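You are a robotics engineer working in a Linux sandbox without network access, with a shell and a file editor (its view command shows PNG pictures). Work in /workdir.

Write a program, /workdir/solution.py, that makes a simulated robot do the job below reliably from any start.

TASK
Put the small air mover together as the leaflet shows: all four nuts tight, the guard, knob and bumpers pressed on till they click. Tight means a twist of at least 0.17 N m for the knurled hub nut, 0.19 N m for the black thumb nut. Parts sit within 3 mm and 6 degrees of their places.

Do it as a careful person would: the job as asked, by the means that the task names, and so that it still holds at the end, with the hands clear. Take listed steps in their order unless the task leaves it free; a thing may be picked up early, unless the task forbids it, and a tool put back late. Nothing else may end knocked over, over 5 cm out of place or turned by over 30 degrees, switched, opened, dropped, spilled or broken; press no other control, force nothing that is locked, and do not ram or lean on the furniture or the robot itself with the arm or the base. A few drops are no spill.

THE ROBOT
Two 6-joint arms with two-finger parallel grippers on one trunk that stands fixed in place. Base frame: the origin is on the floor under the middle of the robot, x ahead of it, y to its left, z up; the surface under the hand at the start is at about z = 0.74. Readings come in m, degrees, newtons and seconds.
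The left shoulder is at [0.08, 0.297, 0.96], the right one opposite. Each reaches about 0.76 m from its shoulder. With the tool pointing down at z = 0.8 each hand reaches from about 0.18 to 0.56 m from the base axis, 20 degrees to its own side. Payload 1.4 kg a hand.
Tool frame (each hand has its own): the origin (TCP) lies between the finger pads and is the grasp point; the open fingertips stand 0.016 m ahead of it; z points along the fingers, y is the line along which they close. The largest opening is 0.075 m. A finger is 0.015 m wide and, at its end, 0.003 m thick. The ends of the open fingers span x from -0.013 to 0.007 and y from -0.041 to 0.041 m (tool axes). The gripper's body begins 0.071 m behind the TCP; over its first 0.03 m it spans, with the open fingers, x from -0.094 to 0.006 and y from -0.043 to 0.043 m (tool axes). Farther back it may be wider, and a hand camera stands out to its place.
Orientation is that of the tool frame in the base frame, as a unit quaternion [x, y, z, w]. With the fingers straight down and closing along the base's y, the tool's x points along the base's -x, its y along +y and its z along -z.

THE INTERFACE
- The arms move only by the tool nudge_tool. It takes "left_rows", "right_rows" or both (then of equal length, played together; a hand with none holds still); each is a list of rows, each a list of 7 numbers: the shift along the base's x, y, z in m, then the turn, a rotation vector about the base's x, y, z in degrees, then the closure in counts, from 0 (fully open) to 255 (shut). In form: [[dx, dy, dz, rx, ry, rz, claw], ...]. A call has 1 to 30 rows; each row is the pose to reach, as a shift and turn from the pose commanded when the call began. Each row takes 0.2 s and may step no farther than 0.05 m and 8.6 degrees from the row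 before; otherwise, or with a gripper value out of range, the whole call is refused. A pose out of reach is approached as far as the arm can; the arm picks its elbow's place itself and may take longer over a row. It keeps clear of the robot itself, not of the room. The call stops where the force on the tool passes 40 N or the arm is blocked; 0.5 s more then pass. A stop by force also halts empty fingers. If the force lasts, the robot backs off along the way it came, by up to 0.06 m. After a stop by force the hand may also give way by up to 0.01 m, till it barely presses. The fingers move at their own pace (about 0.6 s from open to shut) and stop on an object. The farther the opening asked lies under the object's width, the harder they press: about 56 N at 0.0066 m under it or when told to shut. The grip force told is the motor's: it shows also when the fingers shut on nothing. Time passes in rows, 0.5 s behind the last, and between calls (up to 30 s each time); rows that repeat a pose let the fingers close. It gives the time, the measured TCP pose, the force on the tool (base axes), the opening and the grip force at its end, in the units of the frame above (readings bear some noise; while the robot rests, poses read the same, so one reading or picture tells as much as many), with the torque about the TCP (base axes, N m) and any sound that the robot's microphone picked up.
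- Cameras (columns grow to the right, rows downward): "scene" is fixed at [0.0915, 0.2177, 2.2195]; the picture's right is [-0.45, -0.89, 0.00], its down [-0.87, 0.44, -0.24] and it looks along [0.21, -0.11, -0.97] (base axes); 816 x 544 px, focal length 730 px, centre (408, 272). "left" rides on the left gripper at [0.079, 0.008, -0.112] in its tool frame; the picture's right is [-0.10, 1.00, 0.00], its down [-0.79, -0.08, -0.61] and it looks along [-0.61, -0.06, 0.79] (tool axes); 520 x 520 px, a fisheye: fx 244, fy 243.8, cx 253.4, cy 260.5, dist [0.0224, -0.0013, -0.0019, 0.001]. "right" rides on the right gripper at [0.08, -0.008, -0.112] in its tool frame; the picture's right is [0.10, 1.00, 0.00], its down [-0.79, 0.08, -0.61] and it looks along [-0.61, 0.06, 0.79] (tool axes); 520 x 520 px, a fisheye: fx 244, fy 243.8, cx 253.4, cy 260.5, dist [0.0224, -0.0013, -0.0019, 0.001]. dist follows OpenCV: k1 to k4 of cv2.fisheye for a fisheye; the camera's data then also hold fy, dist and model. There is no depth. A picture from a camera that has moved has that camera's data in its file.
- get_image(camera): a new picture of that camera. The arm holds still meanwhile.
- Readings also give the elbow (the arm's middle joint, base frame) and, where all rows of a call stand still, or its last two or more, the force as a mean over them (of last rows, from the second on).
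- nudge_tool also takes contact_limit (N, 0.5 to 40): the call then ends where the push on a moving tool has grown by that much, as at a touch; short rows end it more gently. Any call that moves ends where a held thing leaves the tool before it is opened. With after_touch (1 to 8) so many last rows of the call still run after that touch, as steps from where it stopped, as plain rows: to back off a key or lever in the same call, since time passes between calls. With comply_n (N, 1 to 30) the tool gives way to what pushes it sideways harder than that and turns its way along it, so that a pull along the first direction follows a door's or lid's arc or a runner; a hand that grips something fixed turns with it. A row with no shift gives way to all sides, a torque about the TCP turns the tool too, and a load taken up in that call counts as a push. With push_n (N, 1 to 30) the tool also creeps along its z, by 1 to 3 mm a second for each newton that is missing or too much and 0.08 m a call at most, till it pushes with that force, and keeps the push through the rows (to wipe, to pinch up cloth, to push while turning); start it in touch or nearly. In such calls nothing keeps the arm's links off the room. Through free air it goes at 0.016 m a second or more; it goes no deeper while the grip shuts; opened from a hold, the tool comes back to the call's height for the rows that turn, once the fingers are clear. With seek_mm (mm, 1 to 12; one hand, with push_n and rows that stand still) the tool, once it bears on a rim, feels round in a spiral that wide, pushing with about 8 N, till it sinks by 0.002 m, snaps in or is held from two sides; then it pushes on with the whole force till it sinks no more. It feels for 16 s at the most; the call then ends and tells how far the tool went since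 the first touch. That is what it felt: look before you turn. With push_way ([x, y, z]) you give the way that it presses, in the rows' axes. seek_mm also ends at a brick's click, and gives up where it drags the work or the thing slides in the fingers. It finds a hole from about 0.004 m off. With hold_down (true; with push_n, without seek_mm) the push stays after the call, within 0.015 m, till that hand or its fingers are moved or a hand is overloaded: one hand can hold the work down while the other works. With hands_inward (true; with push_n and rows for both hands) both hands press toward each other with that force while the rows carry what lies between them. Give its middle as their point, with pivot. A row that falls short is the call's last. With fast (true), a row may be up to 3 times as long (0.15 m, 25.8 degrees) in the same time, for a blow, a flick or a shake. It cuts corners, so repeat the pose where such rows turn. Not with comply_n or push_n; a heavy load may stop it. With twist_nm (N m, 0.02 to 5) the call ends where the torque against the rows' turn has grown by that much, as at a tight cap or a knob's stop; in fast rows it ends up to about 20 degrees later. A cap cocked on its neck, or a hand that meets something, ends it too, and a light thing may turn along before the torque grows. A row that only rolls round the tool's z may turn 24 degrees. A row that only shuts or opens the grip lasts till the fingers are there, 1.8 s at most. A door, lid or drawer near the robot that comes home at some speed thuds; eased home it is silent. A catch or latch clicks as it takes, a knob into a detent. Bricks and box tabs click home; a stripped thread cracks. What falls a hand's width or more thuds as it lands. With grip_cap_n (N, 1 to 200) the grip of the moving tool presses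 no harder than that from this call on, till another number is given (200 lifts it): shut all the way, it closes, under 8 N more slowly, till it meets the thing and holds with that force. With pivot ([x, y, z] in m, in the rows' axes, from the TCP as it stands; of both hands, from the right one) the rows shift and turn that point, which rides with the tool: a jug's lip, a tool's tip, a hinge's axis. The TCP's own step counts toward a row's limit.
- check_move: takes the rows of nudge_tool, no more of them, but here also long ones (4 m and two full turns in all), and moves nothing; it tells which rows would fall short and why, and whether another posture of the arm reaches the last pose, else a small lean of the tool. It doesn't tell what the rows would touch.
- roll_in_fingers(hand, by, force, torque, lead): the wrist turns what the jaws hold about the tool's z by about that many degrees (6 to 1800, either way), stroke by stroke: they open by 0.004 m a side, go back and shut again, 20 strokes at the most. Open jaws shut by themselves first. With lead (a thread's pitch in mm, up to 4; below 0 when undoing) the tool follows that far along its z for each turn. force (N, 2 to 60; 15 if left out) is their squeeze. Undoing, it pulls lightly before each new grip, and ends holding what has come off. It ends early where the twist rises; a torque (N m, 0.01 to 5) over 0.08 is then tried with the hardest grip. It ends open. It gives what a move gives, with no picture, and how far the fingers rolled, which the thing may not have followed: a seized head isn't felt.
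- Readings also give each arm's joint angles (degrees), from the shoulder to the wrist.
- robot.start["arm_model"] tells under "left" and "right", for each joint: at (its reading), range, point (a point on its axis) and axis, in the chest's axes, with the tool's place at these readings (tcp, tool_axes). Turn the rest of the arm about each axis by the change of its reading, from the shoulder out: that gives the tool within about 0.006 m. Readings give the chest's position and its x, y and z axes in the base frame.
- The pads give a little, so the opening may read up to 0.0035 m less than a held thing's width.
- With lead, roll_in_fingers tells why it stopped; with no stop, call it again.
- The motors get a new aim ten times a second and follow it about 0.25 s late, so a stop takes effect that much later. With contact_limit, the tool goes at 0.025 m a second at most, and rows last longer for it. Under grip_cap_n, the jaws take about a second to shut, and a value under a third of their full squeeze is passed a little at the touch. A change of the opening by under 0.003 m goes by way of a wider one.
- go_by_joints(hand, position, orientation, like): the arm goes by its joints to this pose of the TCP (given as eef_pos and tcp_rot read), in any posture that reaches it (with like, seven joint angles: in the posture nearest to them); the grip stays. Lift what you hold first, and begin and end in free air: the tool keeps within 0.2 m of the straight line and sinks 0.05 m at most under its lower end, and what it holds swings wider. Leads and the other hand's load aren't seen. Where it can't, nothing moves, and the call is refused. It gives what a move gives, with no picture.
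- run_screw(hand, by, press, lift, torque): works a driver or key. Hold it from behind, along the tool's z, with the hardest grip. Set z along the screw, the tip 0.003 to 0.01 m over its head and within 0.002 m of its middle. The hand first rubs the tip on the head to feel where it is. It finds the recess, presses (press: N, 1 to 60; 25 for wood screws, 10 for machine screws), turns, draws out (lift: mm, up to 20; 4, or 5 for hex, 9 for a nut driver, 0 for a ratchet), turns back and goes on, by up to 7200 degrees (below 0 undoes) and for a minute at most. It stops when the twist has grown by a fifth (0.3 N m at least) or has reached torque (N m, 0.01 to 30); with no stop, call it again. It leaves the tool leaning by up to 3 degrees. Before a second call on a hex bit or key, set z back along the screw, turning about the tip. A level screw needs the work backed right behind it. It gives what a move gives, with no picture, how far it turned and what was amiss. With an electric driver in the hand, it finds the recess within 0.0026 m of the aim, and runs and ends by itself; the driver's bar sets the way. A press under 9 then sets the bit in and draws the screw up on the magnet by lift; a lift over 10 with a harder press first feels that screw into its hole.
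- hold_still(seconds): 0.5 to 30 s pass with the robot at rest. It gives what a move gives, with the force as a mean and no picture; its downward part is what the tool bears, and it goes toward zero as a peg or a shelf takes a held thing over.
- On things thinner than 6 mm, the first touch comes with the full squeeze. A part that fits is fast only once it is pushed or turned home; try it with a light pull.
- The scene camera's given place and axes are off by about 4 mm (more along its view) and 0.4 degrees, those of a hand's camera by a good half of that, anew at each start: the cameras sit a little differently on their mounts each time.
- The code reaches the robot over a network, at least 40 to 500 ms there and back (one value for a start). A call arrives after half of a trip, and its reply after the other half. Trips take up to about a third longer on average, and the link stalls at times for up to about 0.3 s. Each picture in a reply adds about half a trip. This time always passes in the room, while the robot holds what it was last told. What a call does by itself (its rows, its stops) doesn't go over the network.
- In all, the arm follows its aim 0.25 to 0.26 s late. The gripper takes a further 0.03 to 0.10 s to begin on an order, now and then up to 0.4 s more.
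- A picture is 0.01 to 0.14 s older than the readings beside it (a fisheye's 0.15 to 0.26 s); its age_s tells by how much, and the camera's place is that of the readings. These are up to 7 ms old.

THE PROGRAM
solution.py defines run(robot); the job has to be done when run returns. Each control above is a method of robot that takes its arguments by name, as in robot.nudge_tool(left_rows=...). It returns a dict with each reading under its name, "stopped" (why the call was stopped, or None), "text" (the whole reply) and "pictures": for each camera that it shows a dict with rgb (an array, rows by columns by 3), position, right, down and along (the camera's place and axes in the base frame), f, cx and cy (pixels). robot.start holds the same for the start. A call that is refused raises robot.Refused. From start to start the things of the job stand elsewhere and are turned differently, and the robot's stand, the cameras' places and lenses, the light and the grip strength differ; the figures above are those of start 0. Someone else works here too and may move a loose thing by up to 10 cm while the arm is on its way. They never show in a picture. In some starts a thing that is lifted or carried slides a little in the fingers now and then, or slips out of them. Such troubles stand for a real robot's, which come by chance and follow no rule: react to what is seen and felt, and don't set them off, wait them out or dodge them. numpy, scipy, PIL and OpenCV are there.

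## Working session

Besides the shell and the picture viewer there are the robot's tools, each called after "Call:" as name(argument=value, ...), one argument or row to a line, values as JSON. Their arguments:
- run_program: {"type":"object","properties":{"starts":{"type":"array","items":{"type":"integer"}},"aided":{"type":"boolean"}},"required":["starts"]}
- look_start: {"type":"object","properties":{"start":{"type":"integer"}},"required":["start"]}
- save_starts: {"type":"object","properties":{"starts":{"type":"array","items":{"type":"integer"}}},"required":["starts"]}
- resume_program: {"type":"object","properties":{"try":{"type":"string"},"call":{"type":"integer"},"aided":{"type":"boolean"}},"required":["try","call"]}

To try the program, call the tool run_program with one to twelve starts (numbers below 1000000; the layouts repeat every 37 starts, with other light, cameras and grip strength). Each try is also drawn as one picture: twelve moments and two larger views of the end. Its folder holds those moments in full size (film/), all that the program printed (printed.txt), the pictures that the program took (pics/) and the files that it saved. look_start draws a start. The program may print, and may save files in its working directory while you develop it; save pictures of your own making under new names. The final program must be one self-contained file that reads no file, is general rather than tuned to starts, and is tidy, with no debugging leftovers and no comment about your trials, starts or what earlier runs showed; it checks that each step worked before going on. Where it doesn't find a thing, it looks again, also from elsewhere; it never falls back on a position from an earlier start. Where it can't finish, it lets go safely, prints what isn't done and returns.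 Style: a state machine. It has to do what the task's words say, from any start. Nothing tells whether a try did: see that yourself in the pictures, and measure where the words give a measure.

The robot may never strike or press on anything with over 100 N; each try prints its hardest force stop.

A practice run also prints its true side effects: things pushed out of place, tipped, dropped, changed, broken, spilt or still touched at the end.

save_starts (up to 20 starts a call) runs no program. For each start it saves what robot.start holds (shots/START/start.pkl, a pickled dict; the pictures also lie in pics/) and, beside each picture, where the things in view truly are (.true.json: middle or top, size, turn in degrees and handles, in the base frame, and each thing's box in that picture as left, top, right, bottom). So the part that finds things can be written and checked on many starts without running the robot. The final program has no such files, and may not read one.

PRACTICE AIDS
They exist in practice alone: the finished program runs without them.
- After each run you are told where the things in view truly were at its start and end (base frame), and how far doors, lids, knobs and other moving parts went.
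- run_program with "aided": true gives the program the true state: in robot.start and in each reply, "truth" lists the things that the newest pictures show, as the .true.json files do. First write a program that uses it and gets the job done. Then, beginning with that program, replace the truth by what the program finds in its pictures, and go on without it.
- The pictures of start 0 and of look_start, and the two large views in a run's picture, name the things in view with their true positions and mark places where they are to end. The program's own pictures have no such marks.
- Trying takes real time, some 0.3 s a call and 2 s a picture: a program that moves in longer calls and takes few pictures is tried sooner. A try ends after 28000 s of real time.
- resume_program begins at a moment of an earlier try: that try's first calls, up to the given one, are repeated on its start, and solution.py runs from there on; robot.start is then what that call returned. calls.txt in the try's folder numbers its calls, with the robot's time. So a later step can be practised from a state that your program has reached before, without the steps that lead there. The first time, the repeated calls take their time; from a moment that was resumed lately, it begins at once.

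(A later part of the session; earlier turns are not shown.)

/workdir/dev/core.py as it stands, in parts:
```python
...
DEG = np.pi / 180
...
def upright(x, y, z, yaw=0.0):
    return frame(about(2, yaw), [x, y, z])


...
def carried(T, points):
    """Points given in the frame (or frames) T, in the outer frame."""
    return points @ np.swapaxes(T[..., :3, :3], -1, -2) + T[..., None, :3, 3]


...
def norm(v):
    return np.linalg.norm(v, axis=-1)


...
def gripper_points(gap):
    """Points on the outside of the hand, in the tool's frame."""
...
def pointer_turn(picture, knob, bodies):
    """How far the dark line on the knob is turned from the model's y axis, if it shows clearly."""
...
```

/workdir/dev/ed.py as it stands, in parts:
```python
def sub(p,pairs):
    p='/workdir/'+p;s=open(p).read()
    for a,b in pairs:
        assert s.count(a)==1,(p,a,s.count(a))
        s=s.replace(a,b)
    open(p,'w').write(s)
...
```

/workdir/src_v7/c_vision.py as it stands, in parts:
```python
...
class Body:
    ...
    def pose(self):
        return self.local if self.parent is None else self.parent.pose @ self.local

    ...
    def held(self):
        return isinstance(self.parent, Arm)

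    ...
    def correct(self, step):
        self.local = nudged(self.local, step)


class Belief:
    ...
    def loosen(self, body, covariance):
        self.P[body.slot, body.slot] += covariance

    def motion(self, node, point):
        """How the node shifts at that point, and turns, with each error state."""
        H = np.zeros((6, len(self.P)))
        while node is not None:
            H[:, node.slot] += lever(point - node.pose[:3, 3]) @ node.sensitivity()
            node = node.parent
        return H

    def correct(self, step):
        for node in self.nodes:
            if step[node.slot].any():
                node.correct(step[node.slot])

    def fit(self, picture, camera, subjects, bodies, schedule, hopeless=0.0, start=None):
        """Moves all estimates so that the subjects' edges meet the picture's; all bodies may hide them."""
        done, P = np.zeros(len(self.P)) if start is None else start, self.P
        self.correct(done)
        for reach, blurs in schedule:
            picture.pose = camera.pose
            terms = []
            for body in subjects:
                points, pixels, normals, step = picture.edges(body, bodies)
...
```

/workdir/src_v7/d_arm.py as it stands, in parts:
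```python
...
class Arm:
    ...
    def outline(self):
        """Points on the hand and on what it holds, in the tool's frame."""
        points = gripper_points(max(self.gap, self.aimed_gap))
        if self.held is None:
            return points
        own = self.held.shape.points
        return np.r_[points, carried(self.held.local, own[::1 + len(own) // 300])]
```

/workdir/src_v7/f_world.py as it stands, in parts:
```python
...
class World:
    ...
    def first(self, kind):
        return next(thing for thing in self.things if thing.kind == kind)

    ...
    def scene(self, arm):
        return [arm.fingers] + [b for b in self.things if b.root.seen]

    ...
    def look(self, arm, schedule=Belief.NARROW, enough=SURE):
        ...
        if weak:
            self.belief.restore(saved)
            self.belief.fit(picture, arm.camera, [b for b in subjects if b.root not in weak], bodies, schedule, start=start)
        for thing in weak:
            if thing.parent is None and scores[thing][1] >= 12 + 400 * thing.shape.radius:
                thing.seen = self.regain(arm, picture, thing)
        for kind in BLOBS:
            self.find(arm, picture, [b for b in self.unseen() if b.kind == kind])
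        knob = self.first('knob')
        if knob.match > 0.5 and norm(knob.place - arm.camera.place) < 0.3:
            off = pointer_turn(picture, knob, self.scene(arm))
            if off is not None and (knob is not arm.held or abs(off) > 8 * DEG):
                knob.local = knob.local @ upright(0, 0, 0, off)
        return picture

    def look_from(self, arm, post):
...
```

```bash
cd /workdir; cat src/h_states.py
```

```text
# ---------------------------------------------------------------- a part in the hand

def hold_spread(part, slide, swing, tight):
    """The covariance of a held part, in the tool's frame: it is free along the pads, and tight across them.

    The smaller the part, the less it swings, as the pads cover more of it.
    """
    swing *= min(1, part.shape.radius / 0.045) ** 1.5
    M = lever(part.local[:3, 3] - PAD)
    P = spread([slide / 2, tight, slide / 2], [2 * tight, swing, 2 * tight])
    P[:3, :3] += np.outer(part.local[:3, 2], part.local[:3, 2]) * (slide * MM) ** 2
    if len(GRIPS[part.kind].lines) == len(LINES):
        P[3:, 3:] += np.outer(part.local[:3, 2], part.local[:3, 2]) * (swing * DEG) ** 2
    if part.kind == 'upper':
        P += spread([0, 0.2, 0], [swing, 0, swing / 1.5])
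    return M @ P @ M.T


def attach(world, arm, part, hold):
    """Notes that the shut jaws have centred and squared the part."""
    local = inverse(arm.pose) @ part.pose
    spot = carried(hold, PAD[None])
    axis = local[:3, 2] * [1, 0, 1]
    R = turn(np.cross(local[:3, 2], axis / norm(axis))) @ local[:3, :3]
    if part.kind == 'grille':
        R = turn(np.cross(R @ hold[:3, 1], [0, 1, 0])) @ R
    part.local = frame(R, carried(local, spot)[0] * [1, 0, 1] - R @ spot[0])
    world.belief.reset(part, arm, arm.pose @ part.local, hold_spread(part, 1.5, 1.0, 0.3))
    arm.held, part.seen = part, True


def tool_for(arm, pose):
    """The tool's pose that gives the held part this pose, or the nearest one that is as good."""
    part = arm.held
    off = yaw_of(part.pose) - yaw_of(pose)
    if part.kind in PERIOD:
        off -= wrapped(off, PERIOD[part.kind])
    return pose @ upright(0, 0, 0, off) @ inverse(part.local)


def levelled(pose, height):
    return upright(*pose[:2, 3], height, yaw_of(pose))


# ---------------------------------------------------------------- the job

State = enum.Enum('State', 'SURVEY CHOOSE SEARCH ARRANGE REACH GRASP DRAG CARRY ALIGN FEEL INSERT RELEASE SCREW '
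                           'RECOVER FINISH')


class Assembly:
    """The state machine: each state does one step, checks it, and names the next state."""

    MOST_DRAGS, MOST_TROUBLES, MOST_LEGS = 4, 8, 30
    # The camera judges distance least well, so one attempt after another aims nearer or farther (mm).
    ATTEMPTS = (0.4, 1.8, -1.2, 0.4, 3, -2.5, 1, -0.5)

    def __init__(self, robot):
        self.robot, self.world = robot, World(robot)
        self.shell = self.world.first('lower')
        self.seats = [Seat(kind, self.world.first(base), upright(x * MM, y * MM, rest * MM), (entry - rest) * MM, fastening)
                      for kind, base, spots, rest, entry, fastening in LEAFLET for x, y in spots]
        self.seat, self.leg, self.arm, self.wanted = self.seats[0], None, self.world.arms[0], None
        self.shell_goal, self.settled, self.drags, self.blocked_at = None, None, 0, None
        self.troubles, self.legs = collections.Counter(), collections.Counter()

    def run(self, state=State.SURVEY):
        while state is not None:
            state = self.step(state)

    def step(self, state):
        try:
            return getattr(self, state.name.lower())()
        except (Trouble, self.robot.Refused) as trouble:
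            print(f'{self.seat.kind}, {state.name.lower()}: {trouble}')
            self.troubles[self.seat] += 1
            self.world.failures.append(self.arm.pose)
            return State.RECOVER if self.troubles[self.seat] <= self.MOST_TROUBLES else State.FINISH

    def loose(self, kind):
        """The parts of this kind that are in sight and not yet on their seats."""
        seated = [seat.part for seat in self.seats]
        return [b for b in self.world.things if b.kind == kind and b.root.seen and b not in seated]

    def survey(self):
        world = self.world
        for arm, post in itertools.product(world.arms, LOOKOUTS):
            world.look_from(arm, post)
        for arm, post in itertools.product(world.arms, MORE_LOOKOUTS[:len(MORE_LOOKOUTS) // 2]):
            if world.unseen():
                world.look_from(arm, post)
        world.widen_bounds()
        return State.CHOOSE

    def choose(self):
        """Decides what has to be done next for the first open step of the leaflet."""
        if all(seat.done for seat in self.seats):
            return State.FINISH
        if self.seat.done:
            self.world.failures.clear()
        seat = self.seat = next(seat for seat in self.seats if not seat.done)
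        self.legs[seat] += 1
        if self.legs[seat] > self.MOST_LEGS:
            return State.FINISH
        if not self.shell.seen or not (seat.part or self.loose(seat.kind)):
            self.wanted = seat.kind if self.shell.seen else 'lower'
            return State.SEARCH
        if seat.part:
            return State.SCREW
        if self.settled is None or norm(self.settled - self.shell.place) > 0.04:
            return State.ARRANGE
        for part in sorted(self.loose(seat.kind), key=lambda b: norm(b.place - seat.pose[:3, 3])):
            self.leg = plan_leg(self.world, part, seat)
            if np.isfinite(self.leg.cost):
                return State.REACH
        for part in self.loose(seat.kind):
            part.root.seen = False
        raise Trouble('no hand can take the part to its seat')

    def search(self):
        """Looks for what is wanted from more and more places, beginning near where it was last."""
        world = self.world
        missing = [b.root for b in world.things if b.kind == self.wanted and not b.root.seen]
        last = max((b.place for b in missing), key=lambda place: place[0])
        for arm in sorted(world.arms, key=lambda arm: norm(arm.root - last)):
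            for post in sorted(LOOKOUTS + MORE_LOOKOUTS, key=lambda post: norm(arm.post(*post)[:3, 3] - last)):
                world.look_from(arm, post)
                if any(b.seen for b in missing):
                    world.widen_bounds()
                    return State.CARRY if self.arm.held else State.CHOOSE
        self.troubles[self.seat] += self.MOST_TROUBLES // 2
        raise Trouble(f'the {self.wanted} is not to be found')

    def arrange(self):
        """Brings the lower shell within easy reach of both hands, first putting aside what is in its way."""
        world = self.world
        if self.shell_goal is None:
            self.shell_goal = plan_shell(world, [seat for seat in self.seats if not seat.done])
        way = way_between(self.shell.pose, self.shell_goal)
        blockers, trapped = in_the_way(world, self.shell, way), shut_off(world, self.shell, way[-1])
        with imagined(self.shell, way[-1], self.shell.shape):
            costs_later = {b: pick_cost(world, b) for b in trapped}
        first = blockers + [b for b in trapped if pick_cost(world, b) <= costs_later[b]]
        if not blockers and self.drags < self.MOST_DRAGS and norm(difference(way[-1], way[0])) > 0.01:
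            first.append(self.shell)
        legs = (plan_drag(world, way[-1]) if b is self.shell else plan_stop(world, b, hold_costs(world, b, b.pose, LIFT), taken=way)
                for b in first + [b for b in trapped if b not in first])
        self.leg = next((leg for leg in legs if np.isfinite(leg.cost)), None)
        if self.leg:
            return State.REACH
        self.shell_goal, self.settled = None, self.shell.place
        return State.CHOOSE

    def reach(self):
        """Brings the open hand over the part and sees that the part is still as planned."""
        leg, arm = self.leg, self.leg.arm
        self.arm, planned = arm, leg.part.pose
        arm.open_to(leg.grip.opening)
        self.world.travel(arm, shifted(planned @ leg.hold, (leg.overlap + 0.02) * UP))
        self.world.look(arm)
        off = difference(leg.part.pose, planned)
        return State.GRASP if leg.part.root.seen and norm(off[:3]) < 0.008 and norm(off[3:]) < 10 * DEG else State.CHOOSE

    def grasp(self):
        leg, arm, part = self.leg, self.arm, self.leg.part
        if arm.steer(shifted(part.pose @ leg.hold, (leg.overlap + 0.008) * UP), part.pose @ leg.hold, speed=0.01):
            raise Trouble('the fingers met something')
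        self.world.look(arm)
        off = norm(difference(part.pose @ leg.hold, arm.pose)[:3])
        if not part.root.seen or off > 0.007:
            raise Trouble('the part is not between the fingers')
        if off > 0.002:
            arm.steer(part.pose @ leg.hold)
        arm.grip((leg.grip.width - 13) * MM, grip_cap_n=200)
        if not max(leg.grip.width - 5, 2) < arm.gap / MM < leg.grip.width + 3:
            self.world.belief.loosen(part, flat(3, 2))
            raise Trouble('the jaws did not shut on the part')
        if part is self.shell:
            return State.DRAG
        lift = LIFT + self.seat.gates[0] * (part.parent is not None and part.kind != 'grille')
        attach(self.world, arm, part, leg.hold)
        arm.shift(lift * UP, 0.01)
        return State.CARRY

    def drag(self):
        arm, shell, goal = self.arm, self.shell, self.leg.seat.pose
        self.drags, self.shell_goal = self.drags + 1, None
        hold = inverse(shell.pose) @ arm.pose
        if not arm.move(*(way_between(shell.pose, goal)[1:] @ hold), speed=0.01, rest=2):
            arm.move(nudged(goal @ hold, difference(goal @ hold, arm.pose)), speed=0.006, rest=2)
        self.world.belief.reset(shell, None, levelled(arm.pose @ inverse(hold), TABLE), flat(6, 5))
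        self.let_go(self.leg.grip.opening, 0.045)
        self.world.look(arm, Belief.WIDE)
        return State.CHOOSE

    def check_hold(self):
        if not self.arm.gripping:
            raise Trouble('the part has slipped from the fingers')

    def carry(self):
        """Takes the held part to over its seat, or to a free place if this hold does not serve there."""
        world, arm, part, seat = self.world, self.arm, self.arm.held, self.leg.seat
        self.check_hold()
        if seat.base and not seat.base.root.seen:
            self.wanted = seat.base.root.kind
            return State.SEARCH
        turns = upright(0, 0, 0, np.arange(0, 6.28, PERIOD.get(part.kind, 5 * DEG)))
        tools = seat.pose @ turns @ inverse(part.local)
        costs = tool_costs(world, arm, part, tools, seat.depth + LIFT)
        if not np.isfinite(costs.min()):
            self.leg.seat = self.spare_seat()
            return State.CARRY
        world.travel(arm, shifted(tools[costs.argmin()], (seat.depth + max(LIFT, 0.35 * part.shape.radius)) * UP))
        self.check_hold()
        self.blocked_at = None
        return State.ALIGN

    def spare_seat(self):
        """A free place on the table for the held part; the grille goes back into its stand."""
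        arm, part = self.arm, self.arm.held
        if part.kind == 'grille' and self.leg.seat.base is self.shell:
            return Seat('grille', self.world.first('stand'), upright(0, 0, 5 * MM), 16 * MM)
        poses = free_poses(self.world, part)
        if part.kind not in PERIOD:
            poses = (poses[:, None] @ upright(0, 0, 0, np.arange(0, 6.28, 45 * DEG))).reshape(-1, 4, 4)
        costs = tool_costs(self.world, arm, part, poses @ inverse(part.local), LIFT) + 3 * norm(poses[:, :3, 3] - part.place)
        if part.kind == 'grille' or not np.isfinite(costs).any():
            raise Trouble('this hold serves neither at the seat nor on the table')
        return Seat(part.kind, None, poses[costs.argmin()])

    def watch(self, slide, swing, first=False):
        """Looks at the held part, allowing that it has moved in the fingers by about so much (mm, degrees)."""
        world, part = self.world, self.arm.held
        self.check_hold()
        world.belief.loosen(part, hold_spread(part, slide, swing, 0.1))
        world.look(self.arm, Belief.WIDE if first else Belief.NARROW, World.SURE if first else World.HIDDEN)
        if part.match < World.SURE:
            world.belief.loosen(part, hold_spread(part, 3, 8, 0.2))
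            world.look(self.arm, Belief.WIDE, World.HIDDEN)
        if part.shown and part.match < 0.3 and self.leg.seat.base:
            raise Trouble('the part does not show between the fingers as it should')

    def aim_offset(self):
        seat, away = self.leg.seat, (self.arm.held.place - self.arm.camera.place) * [1, 1, 0]
        return self.ATTEMPTS[seat.attempts % len(self.ATTEMPTS)] * MM * away / norm(away)

    def over_seat(self, height):
        """The tool's pose with the held part so high over its seat."""
        return shifted(tool_for(self.arm, self.leg.seat.pose), self.aim_offset() + height * UP)

    def misalignment(self):
        """How far the held part is out of line with its seat, as a share of what is good enough."""
        part, seat = self.arm.held, self.leg.seat
        lean, yaw = seat.skew(part)
        return max(norm((seat.miss(part) - self.aim_offset())[:2]) / 0.0015,
                   lean / min(3 * DEG, 0.003 / part.shape.radius), abs(yaw) / min(2 * DEG, 0.0012 / part.shape.radius))

    def align(self):
        """Lowers the part to just over its seat, looking and correcting until it lines up."""
        arm, part, seat = self.arm, self.arm.held, self.leg.seat
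        planned = seat.pose
        self.watch(1.5, 3, True)
        for gate in [gate for gate in seat.gates if gate == seat.depth or gate < seat.miss(part)[2]]:
            for _ in range(5):
                off = difference(seat.pose, planned)
                if seat.base and (not seat.base.root.seen or norm(off[:3]) > 0.015 or norm(off[3:]) > 10 * DEG):
                    return State.CARRY
                arm.steer(self.over_seat(max((seat.miss(part)[2] + gate + HOVER) / 2, gate + HOVER)), self.over_seat(gate + HOVER))
                if seat.base is None:
                    return State.INSERT
                self.watch(0.3, 0.7)
                if self.misalignment() < 1:
                    break
            if self.misalignment() > 2.5:
                raise Trouble('the part does not come in line with its seat')
        return State.FEEL if seat.fastening == 'screw' and self.blocked_at is None else State.INSERT

    def descend(self, aside=0.0):
        """Lowers the part into the mouth of its seat, or so far to one side of it."""
        poses = [self.over_seat(self.leg.seat.depth + height) for height in (HOVER / 2, -0.007 if self.leg.seat.fastening == 'screw' else -0.0085)]
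        self.arm.steer(*shifted(np.array(poses), aside * self.arm.pose[:3, 1]), speed=0.005)

    def feel(self):
        """Sets a nut on its stud off centre, to learn how far down the hand gets when the nut does not go on."""
        self.descend(0.0055)
        self.blocked_at = self.arm.read[2, 3]
        self.lift_off(self.leg.seat.depth + HOVER)
        return State.ALIGN

    def insert(self):
        """Sets the part in, or presses it on; if it does not go home, it is lifted and lined up anew."""
        arm, seat = self.arm, self.leg.seat
        if seat.base is None:
            arm.steer(self.over_seat(-0.002))
            return State.RELEASE
        clicks = arm.clicks
        self.descend()
        if self.press_home(clicks) if seat.fastening == 'press' else self.has_entered() and self.set_home():
            return State.RELEASE
        seat.attempts += 1
        if seat.attempts % 4 == 0:
            raise Trouble('the part does not go home on its seat')
        self.lift_off(seat.depth + HOVER)
        return State.ALIGN

    def press_home(self, clicks):
        """Presses step by step until there has been one click more."""
        for _ in range(6):
            if self.arm.clicks == clicks and self.arm.told('wrist_force')[2] < 20:
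                self.arm.shift(-0.003 * UP, 0.004, 1)
        return self.arm.clicks > clicks

    def has_entered(self):
        """Whether the part has gone into the mouth of its seat: a nut deeper than beside it, all else freely."""
        arm, seat = self.arm, self.leg.seat

        def free(depth):
            return seat.miss(arm.held)[2] < seat.depth - depth and arm.told('wrist_force')[2] < 6.5

        if seat.fastening == 'screw':
            self.blocked_at = max(self.blocked_at, arm.read[2, 3])
            return arm.read[2, 3] < self.blocked_at - 0.002
        if seat.depth < 0.02 or not free(0.003):
            return free(0.003)
        arm.shift(-0.006 * UP, 0.005, 1)
        return free(0.007)

    def set_home(self):
        """Lowers a part that has passed the mouth of its seat the rest of the way, and sees that it got there."""
        arm, part, seat = self.arm, self.arm.held, self.leg.seat
        for beyond in (0.003, 0.004):
            arm.shift(-max(seat.miss(part)[2] + beyond, 0) * UP, 0.006, 1)
            self.watch(0.5, 1)
            if not 0.003 < seat.miss(part)[2] < 0.006:
                break
        return seat.miss(part)[2] < 0.003 and norm(seat.miss(part)[:2]) < 0.005

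    def lift_off(self, height):
        arm = self.arm
        arm.ease()
        arm.shift(max(height - self.leg.seat.miss(arm.held)[2], HOVER) * UP, 0.008, 1)

    def let_go(self, gap, lift):
        """Takes the push off the hand, opens it and lifts it."""
        arm = self.arm
        arm.ease()
        arm.grip(gap, grip_cap_n=200)
        arm.held = None
        arm.shift(lift * UP, 0.012, 1)

    def release(self):
        """Lets go of the part and sees that it stays where it was put."""
        world, arm, part, seat = self.world, self.arm, self.arm.held, self.leg.seat
        self.check_hold()
        pose = levelled(part.pose, seat.pose[2, 3])
        world.belief.reset(part, seat.base, pose, spread([1, 1, 2], [1, 1, 2]) if seat.base else flat(2, 2))
        world.belief.loosen(self.shell, flat(1, 0.5))
        self.let_go(self.leg.grip.opening, self.leg.overlap + 0.02)
        world.look(arm)
        if seat.base is None:
            return State.CHOOSE
        if seat.base.root.seen and part.match < 0.3:
            world.lose(part)
            raise Trouble('the part has not stayed on its seat')
        if norm(seat.miss(part)) > 0.0045 or max(np.abs(seat.skew(part))) > 6 * DEG:
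            if seat.fastening != 'press':
                world.belief.loosen(part, spread(3, 3))
                raise Trouble('the part sits askew')
            print(f'The {part.kind} has clicked on, but seems to sit askew.')
        world.belief.reset(part, seat.base, levelled(part.pose, seat.pose[2, 3]), spread(0.4, 0.3))
        seat.part, seat.done = part, seat.fastening != 'screw'
        return State.CHOOSE

    def screw(self):
        """Runs a nut down with light, quick strokes and tightens it with the full grip."""
        world, seat, nut = self.world, self.seat, self.seat.part
        grip, (length, pitch) = GRIPS[nut.kind], THREADS[nut.kind]
        arm, tilt, first, last = plan_strokes(world, nut, shifted(seat.pose, -length * UP))
        self.arm = arm

        def sunk():
            return min(length, pitch * seat.turned / 360)

        def tools(lines):
            return shifted(seat.pose, -sunk() * UP) @ hold_pose(grip, tilt, 90, lines)

        def line():
            x, y, _ = arm.pose[:3, 1] @ seat.pose[:3, :3]
            return (first + last) / 2 + wrapped(np.arctan2(-y, -x) / DEG - (first + last) / 2, 360)

        def swing(end, step, sink=0.0, **options):
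            start, count = line(), int(abs(end - line()) / step) + 1
            share = np.arange(1, count + 1) / count
            poses = shifted(tools(start + (end - start) * share), -sink * np.outer(share, UP))
            return arm.play(arm.reading_for(poses), 1, fast=bool(step > 6), **options), start - line()

        def stroke(end, step, squeeze, twist):
            """Turns the nut; returns whether it held against this twist."""
            arm.grip(0, grip_cap_n=squeeze)
            if abs(arm.gap / MM - grip.width + 1) > 3.5:
                raise Trouble('the jaws did not shut on the nut')
            stopped, angle = swing(end, step, 0.0015, twist_nm=twist)
            seat.turned += angle
            arm.grip(grip.opening)
            nut.local = levelled(nut.local, seat.local[2, 3] - sunk())
            return 'torque' in (stopped or '')

        def centre():
            world.belief.loosen(self.shell, flat(1.5, 1))
            world.look(arm)
            off = norm(difference(tools(first), arm.pose)[:2])
            if not self.shell.seen or off > 0.012:
                raise Trouble('the shell has moved')
            if norm(difference(tools(first), arm.pose)[:3]) > 0.0015:
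                arm.steer(tools(first))

        arm.open_to(grip.opening)
        world.travel(arm, shifted(tools(first), 0.028 * UP))
        centre()
        quick, snug = 20 - 12 * np.sin(tilt), False
        for count in itertools.count():
            if count % 3 == 0:
                centre()
            if not snug:
                snug = stroke(last, quick, 15, 0.15)
            elif stroke(max(last, first - 70), 3, 200, 0.27) and seat.turned > 0.6 * 360 * length / pitch:
                break
            else:
                snug = False
            swing(first, quick)
            if seat.turned > 2 * 360 * length / pitch or count > 100:
                seat.turned = 0.0
                raise Trouble('the nut does not come tight')
        arm.shift(0.03 * UP, 0.012, 1)
        nut.local = levelled(nut.local, seat.local[2, 3] - length)
        world.belief.loosen(nut, spread([0, 0, 2], 0))
        world.belief.loosen(self.shell, flat(1.5, 1))
        world.look(arm)
        seat.done = True
        return State.CHOOSE

    def recover(self):
        """Backs the hand out of the trouble; a part that is still held is tried again, or put down and gripped anew."""
        arm = self.arm
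        if arm.held and not arm.gripping:
            self.world.lose(arm.held)
            arm.held = None
        if arm.held:
            self.lift_off(self.leg.seat.gates[0] + 0.015)
            if self.troubles[self.seat] % 2 == 0:
                self.leg.seat = self.spare_seat()
            return State.CARRY
        self.let_go(arm.gap + 0.013, 0.04)
        self.world.look(arm, Belief.WIDE)
        return State.CHOOSE

    def finish(self):
        """Puts down what is still held, takes the hands away and tells what is left undone."""
        arm = self.arm
        with contextlib.suppress(Trouble, self.robot.Refused):
            if arm.held:
                self.leg.seat = self.spare_seat()
                self.carry()
                self.align()
                self.insert()
                self.release()
        for arm in self.world.arms:
            with contextlib.suppress(Trouble, self.robot.Refused):
                self.world.park(arm)
        left = [seat.kind + ' (not tight)' * bool(seat.part) for seat in self.seats if not seat.done]
        print('Not done: ' + ', '.join(left) if left else 'The air mover is assembled.')


def run(robot):
    Assembly(robot).run()
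```

```bash
cd /workdir/dev; cat harness.py; cat w27.py; cat f4.py; cat kn5.py; cat ed.py; cat full_dev.py; cat build.py
```

```text
import sys,os,time,pickle,json,traceback
import numpy as np,cv2
import core as C
from models import KEY
np.set_printoptions(precision=2,suppress=True,linewidth=200)
C.Shape.shiny=False
OFFS={'lower':(22.5,-24.3),'upper':(22.2,-9.3),'motor':(0,10.3)}
REN={'cap':'capacitor','hubnut':'hub nut'}
def truth_pose(t):
    k=KEY[t['name']];k=REN.get(k,k);R=C.about(2,np.radians(t['yaw']))
    p=np.array(t['centre'])-R@np.r_[OFFS.get(k,(0,0)),0]*1e-3;p[2]=t['foot_top_z'][0]
    return k,C.frame(R,p)
class Proxy:
    def __init__(s,robot,n=0):
        s.robot=robot;s.start=robot.start;s.Refused=robot.Refused;s.n=n;s.log=[];s.truth=robot.start.get('truth');s.t0=time.time();s.last=robot.start
        s.f=open('log.pkl','wb');pickle.dump(dict(n=n,name='start',r=robot.start),s.f)
    def __getattr__(s,name):
        if name.startswith('__'): raise AttributeError(name)
        def f(**k):
            r=getattr(s.robot,name)(**k);s.n+=1
            pickle.dump(dict(n=s.n,name=name,args=k,r=r),s.f);s.f.flush()
            if r.get('truth'): s.truth=r['truth']
            if 'clock' in r and 'left_eef_pos' in r:
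                s.last=r
                h=k.get('hand') or ('left' if 'left_rows' in k else 'right')
                rows=k.get(h+'_rows');o={a:(np.round(b,3).tolist() if isinstance(b,(list,float)) else b) for a,b in k.items() if not a.endswith('rows')}
                d=f"{len(rows)}r {np.array(rows[-1][:3])*1e3} {np.linalg.norm(rows[-1][3:6]):.0f}d c{rows[-1][6]}" if rows else name
                extra=[l for l in r['text'].split('\n') if l and not l.startswith(('left','right','clock','chest','truth','{','[','  ')) and 'truth' not in l and 'stops so far' not in l]
                print(f"  #{s.n} t{r['clock']:.0f} {h[0]} {d} {o or ''} -> {np.array(r[h+'_eef_pos'])*1e3} F{np.array(r[h+'_wrist_force'])} Mz{r[h+'_wrist_torque'][2]} g{r[h+'_finger_gap']*1e3:.1f}/{r[h+'_grip_force']:.0f} {'STOP '+str(r['stopped']) if r['stopped'] else ''} {' | '.join(extra)[:400]}",flush=True)
            return r
        return f
def overlay(p,bodies,k=2):
    im=cv2.resize(np.clip(p.rgb,0,255).astype(np.uint8)[:,:,::-1],None,fx=k,fy=k,interpolation=cv2.INTER_CUBIC)
    for b in bodies:
        pts,px,nr,st=p.edges(b,bodies)
        if not len(pts): continue
        y,w=C.matched(*p.peaks(px,nr,st,3,*[True][:b.shape.shiny]),np.zeros(len(px)),.8)
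        for q,ww in zip(px,w): cv2.circle(im,tuple(np.round(((q+.5)*k-.5)*8).astype(int)),7,(0,255,0) if ww>.5 else (255,0,255),-1,cv2.LINE_AA,3)
    return im
def hook(px,overlays=True):
    os.makedirs('ov',exist_ok=True);look=C.World.look
    def f(self,arm,*a,**k):
        p=look(self,arm,*a,**k)
        print(f"  #{px.n} look {arm.name[0]}",' '.join(f"{b.kind[:3]}{'*' if b is arm.held else ''}{b.match:.2f}/{b.shown}" for b in [arm.fingers]+self.things if b.shown>=6 and (b.match<.6 or b.kind in('lower','fingers') or b.parent is not None or C.norm(b.place-arm.pose[:3,3])<.1)),flush=True)
        if overlays: cv2.imwrite(f'ov/{px.n:03d}.jpg',overlay(p,[arm.fingers]+self.things))
        return p
    C.World.look=f
class _P(pickle.Pickler):
    def persistent_id(s,o):
        if isinstance(o,Proxy): return 'robot'
        if isinstance(o,C.Shape):
            if o is C.CASING: return 'casing'
            for k,v in C.SHAPES.items():
                if v is o: return k
class _U(pickle.Unpickler):
    def persistent_load(s,i): return s.px if i=='robot' else C.CASING if i=='casing' else C.SHAPES[i]
def snap(px,obj,label=''):
    os.makedirs('snap',exist_ok=True)
    with open(f'snap/{px.n:04d}.pkl','wb') as f: _P(f).dump(obj)
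def load(px,path):
    u=_U(open(path,'rb'));u.px=px;return u.load()
def show_truth(px,kinds=None):
    th=[(t,*truth_pose(t)) for t in px.truth or [] if t['name'] in KEY]
    low=[T for t,k,T in th if k=='lower']
    if not low: return
    L=low[0];out=[f"lower {L[:3,3]*1e3} yaw {np.degrees(C.yaw_of(L)):.0f}"]
    for t,k,T in th:
        X=C.inverse(L)@T
        if k!='lower' and C.norm(X[:2,3])<.15 and (kinds is None or k in kinds): out.append(f"{k} {X[:3,3]*1e3} yaw{np.degrees(C.yaw_of(X)):.0f} tilt{t['tilt']}")
    print('  TRUTH',' ; '.join(out),flush=True)
def wrap(main,n=0,overlays=True):
    def run(robot):
        keep=sys.stdout;sys.stdout=open('out.txt','w');px=Proxy(robot,n);hook(px,overlays)
        try: main(px)
        except Exception: traceback.print_exc(file=sys.stdout)
        print(f'END calls {px.n} real {time.time()-px.t0:.0f} cpu {time.process_time():.0f}');sys.stdout.flush();sys.stdout=keep
        print(''.join(open('out.txt').readlines()[-3:])[-600:])
    return run
def readlog(p):
    f=open(p,'rb');L=[]
    while True:
        try: L.append(pickle.load(f))
        except (EOFError,pickle.UnpicklingError): return L
class Replay:
    class Refused(Exception): pass
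    def __init__(s,folder,n=None):
        s.L=readlog(f'/workdir/runs/{folder}/log.pkl');s.k=0 if n is None else [e['n'] for e in s.L].index(n);s.start=s.L[s.k]['r']
    def __getattr__(s,name):
        if name.startswith('__'): raise AttributeError(name)
        def f(**k):
            s.k+=1;e=s.L[s.k]
            assert e['name']==name,(e['n'],e['name'],name)
            return e['r']
        return f

def start_no():
    import re
    m=re.search(r'start(\d+)',os.getcwd());return int(m.group(1)) if m else -1
def true_of(px,body):
    c=[truth_pose(t)+(t,) for t in px.truth or [] if t['name'] in KEY];c=[(C.norm(T[:3,3]-body.place),T,t) for k,T,t in c if k==body.kind]
    return min(c,key=lambda c:c[0])[1:] if c else (None,None)
class Dev(C.Assembly):
    limit=1e9;skip=False
    def has_entered(s):
        s.zz=s.arm.read[2,3];return super().has_entered()
    def step(s,state):
        px=s.robot;S=C.State
        if state in(S.CHOOSE,S.ALIGN,S.SCREW): snap(px,(s,state))
        if px.last['clock']>s.limit and state==S.CHOOSE: print('@ LIMIT');return S.FINISH
        before=s.troubles[s.seat];seat=s.seat;n0=px.n;t0=px.last['clock'];c0=time.process_time()
        new=super().step(state)
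        l=s.leg;txt=''
        if state==S.SURVEY: txt=f"unseen {[b.kind for b in s.world.unseen()]} bounds {s.world.bounds.ravel()}"
        elif new==S.REACH: txt=f"{l.part.kind} {l.arm.name[0]}{np.degrees(np.arccos(-l.hold[2,2])):.0f} cost {l.cost:.1f} from {l.part.place[:2]} to {'seat' if l.seat.base else l.seat.pose[:2,3]} dyaw {np.degrees(C.wrapped(C.yaw_of(l.seat.pose)-C.yaw_of(l.part.pose))):.0f}"
        elif state==S.GRASP: txt=f"gap {s.arm.gap*1e3:.1f}"
        elif state==S.DRAG: d=C.difference(s.shell.pose,l.seat.pose);txt=f"off {d[:2]*1e3} {np.degrees(d[5]):.0f} seen {s.shell.seen} m{s.shell.match:.2f}"
        elif state in(S.ALIGN,S.FEEL,S.INSERT,S.RELEASE): txt=f"miss {l.seat.miss(l.part)*1e3} skew {np.degrees(l.seat.skew(l.part))} m{l.part.match:.2f}/{l.part.shown}"
        elif state==S.SCREW: txt=f"turned {seat.turned:.0f} z {seat.miss(seat.part)[2]*1e3:.1f} m{seat.part.match:.2f}"
        if state==S.INSERT and seat.fastening=='screw' and l.seat.base: txt+=f' deeper {(s.blocked_at-s.zz)*1e3:.1f}'
        if state in(S.RELEASE,S.SCREW):
            p=seat.part if state==S.SCREW else l.part;T,t=true_of(px,p);L,_=true_of(px,s.shell)
            if T is not None and L is not None: X=C.inverse(L)@T;txt+=f" TRUE {X[:3,3]*1e3} yaw {np.degrees(C.yaw_of(X)):.0f} tilt {t['tilt']}"
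        bad=s.troubles[seat]>before
        print(f"@ {n0}-{px.n} t{t0:.0f}+{px.last['clock']-t0:.0f} cpu{time.process_time()-c0:.0f} {s.seat.kind} {state.name}{' BAD' if bad else ''} {txt}",flush=True)
        if s.skip and new==S.FINISH and state!=S.FINISH and not all(x.done for x in s.seats) and seat.kind not in('mount','motor','impeller','upper'):
            print('@ SKIP',seat.kind)
            if s.arm.held:
                s.troubles[seat]=0
                try: s.recover()
                except C.Trouble: pass
                s.finish()
                if s.arm.held: return None
            else: s.let_go(s.arm.gap+.013,.04)
            seat.done=True;return S.CHOOSE
        return new
from harness import *
from core import *
import core
rb=Replay('020_start27');A=Assembly(rb);w=A.world
tr=World.trial;tiles=[]
def trial(s,arm,picture,thing,pose):
    r=tr(s,arm,picture,thing,pose)
    if norm(pose[:2,3]-[.538,-.007])<.03:
        print(rb.k,arm.name[0],thing.kind,'guess',pose[:2,3],'fit',thing.place[:2],'r%.2f'%r,'m%.2f/%d'%joint_match([thing]),colour_errors(picture,[thing],s.scene(arm)),'d%.2f'%norm(thing.place-arm.camera.place),arm.grey)
    return r
World.trial=trial
lk=World.look
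def look(s,arm,*a,**k):
    p=lk(s,arm,*a,**k);c=p.project(np.array([.538,-.007,.748]))
    if norm(c-260)<235 and norm(arm.camera.place-[.538,-.007,.748])<.4:
        im=cv2.getRectSubPix(p.rgb,(60,60),tuple(map(float,c)));im=cv2.resize(im.astype(np.uint8)[::-1,::-1,::-1],None,fx=3,fy=3,interpolation=cv2.INTER_CUBIC);cv2.putText(im,str(rb.k),(3,14),0,.5,(0,255,255),1);tiles.append(im)
        print(rb.k,[(b.kind,round(b.match,2),b.shown,colour_errors(p,[b],s.scene(arm)) if b.seen else 0) for b in s.things if norm(b.place[:2]-[.538,-.007])<.03])
    return p
World.look=look
try: A.survey()
except Exception as e: print(repr(e))
tiles=tiles[:18];tiles+=[tiles[0]*0]*(-len(tiles)%6);cv2.imwrite('../v/a.png',np.vstack([np.hstack(tiles[i:i+6]) for i in range(0,len(tiles),6)]))
from harness import *
from harness import _U
from core import *
import sys,io
def items(s):
    for d in pickle.load(open(f'../tmp/det{s}.pkl','rb')):
        u=_U(io.BytesIO(d['W']));u.px=None;W=u.load();arm=W.arms[d['arm']]
        if not arm.fingers.seen: continue
        p=Picture(d['data']);p.pose=arm.camera.pose;p.balance(W.scene(arm),arm.grey)
        yield d,W,arm,p
def job(a):
    s,kind=a;out=[]
    for d,W,arm,p in items(s):
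        tr=[T for k,T in d['truth'] if k==('grille' if kind=='stand' else kind)];tr=[upright(*T[:2,3],TABLE,yaw_of(T)) for T in tr]
        bs=[b for b in W.things if b.kind==kind]
        for b in bs: W.belief.reset(b,None,upright(-FAR,0,TABLE),flat(1,1));b.seen=False
        sv=W.belief.saved();t0=time.process_time();W.find(arm,p,list(bs));dt=time.process_time()-t0;got=[b.place.copy() for b in bs if b.seen];gy=yaw_of(bs[0].pose);W.belief.restore(sv)
        for g in got:
            if min(norm(T[:2,3]-g[:2]) for T in tr)>.025: out.append(dict(s=s,n=d['n'],false=g))
        for T in tr:
            p.pose=arm.camera.pose;px=p.project(T[:3,3]+[0,0,.02]);dist=norm(T[:3,3]-p.pose[:3,3]);ok=any(norm(T[:2,3]-g[:2])<.025 for g in got)
            if not(dist<.44 and norm(px-260)<235): continue
            b=bs[0];ch=Chart(p,W.scene(arm),kind,0);cells=ch.blobs(8);ds=[norm(ch.points[tuple(c)][:2]-T[:2,3]) for c in cells]
            rank=[(i,round(x*1e3)) for i,x in enumerate(ds) if x<.04]
            W.belief.reset(b,None,T,flat(30,12));b.seen=True;g=W.group(b);sc=W.scene(arm)
            c0=colour_errors(p,g,sc);W.belief.fit(p,arm.camera,g,sc,Belief.WIDE,.5);m,sh=joint_match(g);c1=colour_errors(p,g,sc);need=1050*sum(x.shape.radius for x in g)
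            im=None
            if not ok:
                im=overlay(p,sc,3);im=cv2.getRectSubPix(im,(250,250),tuple(map(float,px*3)))[::-1,::-1].copy();cv2.putText(im,f"{s} {d['n']}",(3,14),0,.5,(0,255,255),1)
            out.append(dict(s=s,n=d['n'],k=d['k'],ok=ok,dist=dist,rank=rank,c0=c0,m=m,sh=sh,need=need,c1=c1,moved=norm(b.place-T[:3,3]),im=im,dt=dt,dy=wrapped(gy-yaw_of(T),PERIOD.get(kind,1e-9))))
            W.belief.restore(sv)
    return out
if __name__=='__main__':
    from multiprocessing import Pool
    kind=sys.argv[1];SS=[0,1,2,3,6,8,10,12,13,15,18,19]
    R=sum(Pool(2).map(job,[(s,kind) for s in SS],1),[]);pickle.dump(R,open(f'../tmp/f4_{kind}.pkl','wb'))
    print('false',sum('false' in r for r in R));R=[r for r in R if 'false' not in r]
    print(' '.join(f"{s}:"+''.join('.Y'[r['ok']] for r in R if r['s']==s) for s in SS),'cpu',np.mean([r['dt'] for r in R]))
    bad=[r for r in R if not r['ok'] and r['sh']>r['need']*.8]
    print('yaw err',[round(np.degrees(r['dy'])) for r in R if r['ok']])
    if len(sys.argv)>2:
      for r in bad[:30]: print(f"{r['s']} #{r['n']} d{r['dist']:.2f} {r['rank']} c0{r['c0']} m{r['m']:.2f}/{r['sh']}>{r['need']:.0f} c1{r['c1']} mv{r['moved']*1e3:.0f}")
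    ims=[r['im'] for r in bad[:24]]
    if ims: ims+=[ims[0]*0]*(-len(ims)%6);cv2.imwrite('../v/a.png',np.vstack([np.hstack(ims[i:i+6]) for i in range(0,len(ims),6)]))
# replays the knob's steps and prints each pointer measurement
from harness import *
from core import *
import core,re,glob
def one(d):
    S=re.findall(r'@ (\d+)-(\d+) \S+ \S+ knob ([A-Z]+)',open(f'../runs/{d}/out.txt').read())
    a,b=int(S[0][0]),int(S[-1][1]);L={e['n']:e for e in readlog(f'../runs/{d}/log.pkl') if a-1<=e['n']<=b}
    class F:
        Refused=ZeroDivisionError;n=a
        def __getattr__(s,name):
            def f(**k):
                F.n+=1;e=L[F.n];assert e['name']==name;return e['r']
            return f
    f=F();A,st=load(f,f'../runs/{d}/snap/{a:04d}.pkl');w=A.world;knob=w.first('knob');out=[]
    pt=core.pointer_turn
    def g(p,k,bodies):
        r=pt(p,k,bodies);tr=[t for t in L[F.n]['r'].get('truth') or [] if 'knob' in t['name']]
        e=np.degrees(wrapped(yaw_of(k.pose)-np.radians(tr[0]['yaw']))) if tr else np.degrees(yaw_of(k.pose))
        out.append(f"{st.name[:2]}{'*' if k.held else ''}[{e:.1f}{'' if r is None else '%+.1f'%np.degrees(r)}]")
        if len(sys.argv)==2:
            c=p.project(carried(k.pose,np.array([[0,0,.0175]]))[0]);im=cv2.getRectSubPix(p.rgb,(56,56),tuple(map(float,c)));K=5
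            im=cv2.resize(im.astype(np.uint8)[:,:,::-1],None,fx=K,fy=K,interpolation=cv2.INTER_CUBIC)
            for q in p.project(carried(k.pose@upright(0,0,0,r or 0),np.array([[0,y,.0176] for y in(0,.013,.016)]))): cv2.circle(im,tuple(np.round((q-c+28)*K-.5).astype(int)),2,(0,0,255),-1)
            tiles.append(im)
        return r
    core.pointer_turn=g
    try:
        while F.n<b: st=C.Assembly.step(A,st)
    except Exception as e: out.append(repr(e))
    core.pointer_turn=pt
    return d+' '+' '.join(out)
tiles=[]
if __name__=='__main__':
    if len(sys.argv)==2:
        print(one(sys.argv[1]));tiles+=[tiles[0]*0]*(-len(tiles)%4);cv2.imwrite('../v/a.png',np.vstack([np.hstack(tiles[i:i+4]) for i in range(0,len(tiles),4)]))
    else:
        from multiprocessing import Pool
        for r in Pool(2).imap(one,[os.path.basename(x) for x in sys.argv[1:]]): print(r,flush=True)
def sub(p,pairs):
    p='/workdir/'+p;s=open(p).read()
    for a,b in pairs:
        assert s.count(a)==1,(p,a,s.count(a))
        s=s.replace(a,b)
    open(p,'w').write(s)
def between(p,a,b,new):
    p='/workdir/'+p;s=open(p).read();i=s.index(a);j=s.index(b,i);open(p,'w').write(s[:i]+new+s[j:])
import sys;sys.path.insert(0,'/workdir/dev')
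from harness import *
def main(px):
    A=Dev(px);A.skip=True;A.limit=2300;A.run()
run=wrap(main,0,True)
import glob
src=''.join(open(f).read() for f in sorted(glob.glob('/workdir/src/[a-z]_*.py')))
open('/workdir/dev/core.py','w').write(src.rstrip()+'\n')
```

```bash
cd /workdir/dev; export OMP_NUM_THREADS=1 OPENBLAS_NUM_THREADS=1; cp core.py core_020.py
cat > /tmp/e1.py <<'EOF'
from ed import *
sub('src/d_arm.py',[("""        points = gripper_points(max(self.gap, self.aimed_gap))
        if self.held is None:
            return points
        own = self.held.shape.points
        return np.r_[points, carried(self.held.local, own[::1 + len(own) // 300])]
""","""        if self.held is None:
            return np.r_[gripper_points(self.gap), gripper_points(self.aimed_gap)]
        own = self.held.shape.points
        return np.r_[gripper_points(self.gap), carried(self.held.local, own[::1 + len(own) // 300])]
""")])
sub('src/c_vision.py',[("""    def fit(self, picture, camera,""","""    def observe(self, row, value, error):
        \"\"\"Takes in a measurement of this combination of the error states.\"\"\"
        gain = self.P @ row / (row @ self.P @ row + error ** 2)
        self.P -= np.outer(gain, row @ self.P)
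        self.correct(gain * value)

    def fit(self, picture, camera,""")])
sub('src/f_world.py',[("""        knob = self.first('knob')
        if knob.match > 0.5 and norm(knob.place - arm.camera.place) < 0.3:
            off = pointer_turn(picture, knob, self.scene(arm))
            if off is not None and (knob is not arm.held or abs(off) > 8 * DEG):
                knob.local = knob.local @ upright(0, 0, 0, off)
        return picture
""","""        self.read_pointer(arm, picture)
        return picture

    def read_pointer(self, arm, picture):
        \"\"\"Learns how the knob is turned from the line on it; a far or flat view counts for little.\"\"\"
        knob = self.first('knob')
        sight, axis = arm.camera.place - knob.place, knob.pose[:3, 2]
        if knob.match < 0.5 or norm(sight) > 0.3 or sight @ axis < 0.03:
            return
        off = pointer_turn(picture, knob, self.scene(arm))
        if off is not None:
            error = 18 * DEG * norm(sight) ** 2 * (norm(sight) / (sight @ axis)) ** 2.5
            spin = np.r_[0, 0, 0, knob.local[:3, 2]]
            self.belief.loosen(knob, np.outer(spin, spin) * max(abs(off) - 3 * error, 0) ** 2)
            turning = self.belief.motion(knob, knob.place) - self.belief.motion(arm.camera, knob.place)
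            self.belief.observe(axis @ turning[3:], off, error)
""")])
EOF
PYTHONPATH=. python /tmp/e1.py; python build.py; python kn5.py ../runs/019_start* ../runs/020_start24 2>&1 | cut -c1-260
```

```text
019_start13 RE[-3.5+4.1] GR[0.5+0.2] AL*[1.4-0.1] AL*[0.5-0.3] AL*[0.6-0.3] AL*[0.7-0.7] AL*[0.5-0.5] AL*[0.3-0.7] RE[1.0+1.1]
019_start14 RE[-4.4+4.0] GR[-0.4+1.0] AL*[1.1-3.3] AL*[-1.7-0.4] AL*[-1.9-0.1] AssertionError()
019_start16 RE[-1.7+1.9] GR[0.1+3.7] AL*[2.7-1.6] AL*[1.5-0.7] AssertionError()
019_start38 RE[0.8-1.4] GR[-0.6-0.1] AL*[-0.4-0.3] AL*[-1.2-1.2] RE[-1.3+1.5]
019_start39 RE[-0.4+0.6] GR[0.1-0.2] AL*[0.2+1.2] AL*[0.7-0.1] RE[0.8-1.5]
019_start45 RE[1.3-0.4] GR[1.0-0.2] AL*[1.0-0.3] AL*[0.8+0.1] RE[0.9-0.4]
019_start47 RE[-1.8+1.8] GR[-0.1+1.7] AL*[0.6-0.5] AL*[0.5-0.1] RE[0.9-0.2]
019_start5 RE[-0.0-0.4] GR[-0.5+1.0] AL*[-0.2+1.7] AL*[0.8+0.9] RE[1.3-1.4]
019_start55 RE[0.2+0.4] GR[0.5+0.5] AL*[0.5-0.6] RE[-0.5+0.6] RE[0.0-1.1] GR[-0.3-0.3] AL*[-0.1+0.4] AL*[-0.5+0.8] RE[-0.3+0.1]
019_start56 RE[0.3-0.3] GR[0.0+0.2] AL*[0.5-0.8] AL*[-0.2-0.1] RE[0.0-0.8]
019_start6 RE[1.4-1.0] GR[0.4-1.5] AL*[-0.9+0.8] AL*[-0.2+0.3] RE[0.7-0.6]
019_start9 RE[86.0-89.6] RE[-3.2+0.0] RE[-3.2-6.0] RE[-3.6+3.5] GR[-0.6+0.2] AL*[0.0+1.0] AL*[-0.2+0.1] RE[0.2+0.1]
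020_start24 RE[-85.4+0.4] GR[-85.0-4.0] AL*[-41.4+6.5] AL*[-49.0+4.4] AssertionError()
```

```bash
cd /workdir/dev; export OMP_NUM_THREADS=1 OPENBLAS_NUM_THREADS=1
cat > /tmp/e1.py <<'EOF'
from ed import *
sub('src/f_world.py',[("""            error = 18 * DEG * norm(sight) ** 2 * (norm(sight) / (sight @ axis)) ** 2.5
""","""            shaded = norm(knob.place - arm.pose[:3, 3]) < 0.025
            error = (45 if shaded else 18) * DEG * norm(sight) ** 2 * (norm(sight) / (sight @ axis)) ** 2.5
"""),("a far or flat view counts for little.","a far, flat or shaded view counts for little.")])
EOF
PYTHONPATH=. python /tmp/e1.py; python build.py; python kn5.py ../runs/019_start* ../runs/020_start24 2>&1 | cut -c1-260; for s in 20 21 22 23 25 28 29 30 31; do grep -h 'hub nut \(FEEL\|INSERT\)' ../runs/020_start$s/out.txt | cut -c1-150 | awk -v s=$s '{print s, $0}' | sed 's/skew \[[^]]*\]//' | cut -d' ' -f1,3,8-; done
```

```text
019_start13 RE[-3.5+4.1] GR[0.5+0.2] AL*[1.3-0.0] AL*[0.4-0.3] AL*[0.6-0.2] AL*[0.7-0.7] AL*[0.5-0.6] AL*[0.4-0.9] RE[1.1+0.9]
019_start14 RE[-4.4+4.0] GR[-0.4+1.0] AL*[0.7-2.9] AL*[-0.1-1.9] AL*[-0.5-1.5] AssertionError()
019_start16 RE[-1.7+1.9] GR[0.1+3.7] AL*[1.4-0.3] AL*[0.9-0.0] AssertionError()
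019_start38 RE[0.8-1.4] GR[-0.6-0.1] AL*[-0.4-0.3] AL*[-1.1-1.2] RE[-0.9+1.2]
019_start39 RE[-0.4+0.6] GR[0.1-0.2] AL*[0.2+1.1] AL*[0.4+0.2] RE[0.5-1.2]
019_start45 RE[1.3-0.4] GR[1.0-0.2] AL*[1.1-0.3] AL*[1.0-0.1] RE[1.0-0.5]
019_start47 RE[-1.8+1.8] GR[-0.1+1.7] AL*[0.1-0.0] AL*[0.2+0.3] RE[0.5+0.1]
019_start5 RE[-0.0-0.4] GR[-0.5+1.0] AL*[-0.6+2.1] AL*[-0.2+1.9] RE[0.3-0.4]
019_start55 RE[0.2+0.4] GR[0.5+0.5] AL*[0.3-0.4] RE[-0.4+0.5] RE[-0.0-1.1] GR[-0.3-0.4] AL*[-0.0+0.4] AL*[-0.6+0.9] RE[-0.5+0.4]
019_start56 RE[0.3-0.3] GR[0.0+0.2] AL*[0.5-0.7] AL*[0.1-0.4] RE[0.3-1.0]
019_start6 RE[1.4-1.0] GR[0.4-1.5] AL*[-0.4+0.3] AL*[-0.0+0.2] RE[0.7-0.6]
019_start9 RE[86.0-89.6] RE[-3.2+0.0] RE[-3.2-6.0] RE[-3.6+3.5] GR[-0.6+0.2] AL*[-0.1+1.1] AL*[-0.7+0.6] RE[-0.2+0.5]
020_start24 RE[-85.4+0.4] GR[-85.0-4.0] AL*[-40.4+5.5] AL*[-49.3+4.7] AssertionError()
20 142-145 FEEL miss [-0.15  1.12  9.04]  m0.67/29
20 152-155 INSERT miss [0.5  0.93 9.41]  m0.66/29 deeper 0.0
20 158-161 INSERT miss [ 2.37  1.97 10.67]  m0.62/29 deeper 0.0
20 164-167 INSERT miss [-2.57 -1.27  8.06]  m0.66/29 deeper 0.0
20 170-171 INSERT BAD miss [ 0.85  0.61 -0.65]  m0.70/29 deeper 0.6
20 177-180 FEEL miss [-10.42  -3.33   7.81]  m0.68/30
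20 183-186 INSERT miss [-0.51  1.71 -2.32]  m0.82/30 deeper 2.2
21 169-172 FEEL miss [-1.49  3.11  7.85]  m0.68/32
21 177-180 INSERT miss [-1.61 -2.43  9.72]  m0.66/30 deeper 0.0
21 183-186 INSERT miss [ 2.21  0.53 -1.97]  m0.72/29 deeper 3.2
22 196-199 FEEL miss [-2.55  4.36  8.34]  m0.71/35
22 210-213 INSERT miss [ 0.4   0.14 -0.57]  m0.57/36 deeper 3.4
23 280-281 INSERT miss [ 4.34 -3.21  0.43]  m0.66/30
23 297-300 FEEL miss [-3.68  2.95  9.44]  m0.77/33
23 305-308 INSERT miss [ 2.36  1.05 -2.29]  m0.67/32 deeper 2.1
25 189-192 FEEL miss [-6.76 -0.65  9.6 ]  m0.73/29
25 197-200 INSERT miss [-2.48 -2.22  9.53]  m0.75/29 deeper 0.3
25 205-208 INSERT miss [ 1.4   1.35 -0.8 ]  m0.74/26 deeper 3.9
28 129-132 FEEL miss [-2.03  1.37  8.36]  m0.77/32
28 137-140 INSERT miss [ 0.76 -1.2  10.41]  m0.68/31 deeper 0.7
28 143-146 INSERT miss [0.52 0.12 9.91]  m0.64/31 deeper 0.0
28 149-152 INSERT miss [-2.22 -0.07 10.45]  m0.74/31 deeper 0.4
28 155-156 INSERT BAD miss [ 0.28  0.52 -1.95]  m0.68/31 deeper 0.9
28 162-165 FEEL miss [-6.15  0.72 10.85]  m0.55/31
28 172-175 INSERT miss [0.87 0.75 9.14]  m0.63/29 deeper 1.5
28 180-183 INSERT miss [ 1.76 -4.25  9.3 ]  m0.66/31 deeper 0.0
28 190-193 INSERT miss [1.85 2.66 9.81]  m0.64/30 deeper 1.6
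28 196-197 INSERT BAD miss [ 1.08 -0.29 -0.02]  m0.57/29 deeper 0.8
28 202-203 INSERT miss [-0.31 -0.73 -0.91]  m0.85/29
28 220-223 FEEL miss [ 2.13 -2.73  9.  ]  m0.74/30
28 226-229 INSERT miss [ 0.24 -0.74 -1.08]  m0.68/32 deeper 3.0
29 159-162 FEEL miss [-0.    6.27  8.42]  m0.64/33
29 165-168 INSERT miss [ 1.33  0.37 -1.1 ]  m0.67/29 deeper 3.0
30 185-186 INSERT miss [ 2.61 -0.55 -0.13]  m0.67/29
30 200-203 FEEL miss [-5.49  0.77  7.88]  m0.66/36
30 210-213 INSERT miss [ 0.73  0.68 -0.49]  m0.68/37 deeper 3.0
31 173-176 FEEL miss [-3.82  1.51  8.96]  m0.68/34
31 181-184 INSERT miss [ 1.35  0.69 -1.13]  m0.72/32 deeper 3.1
```

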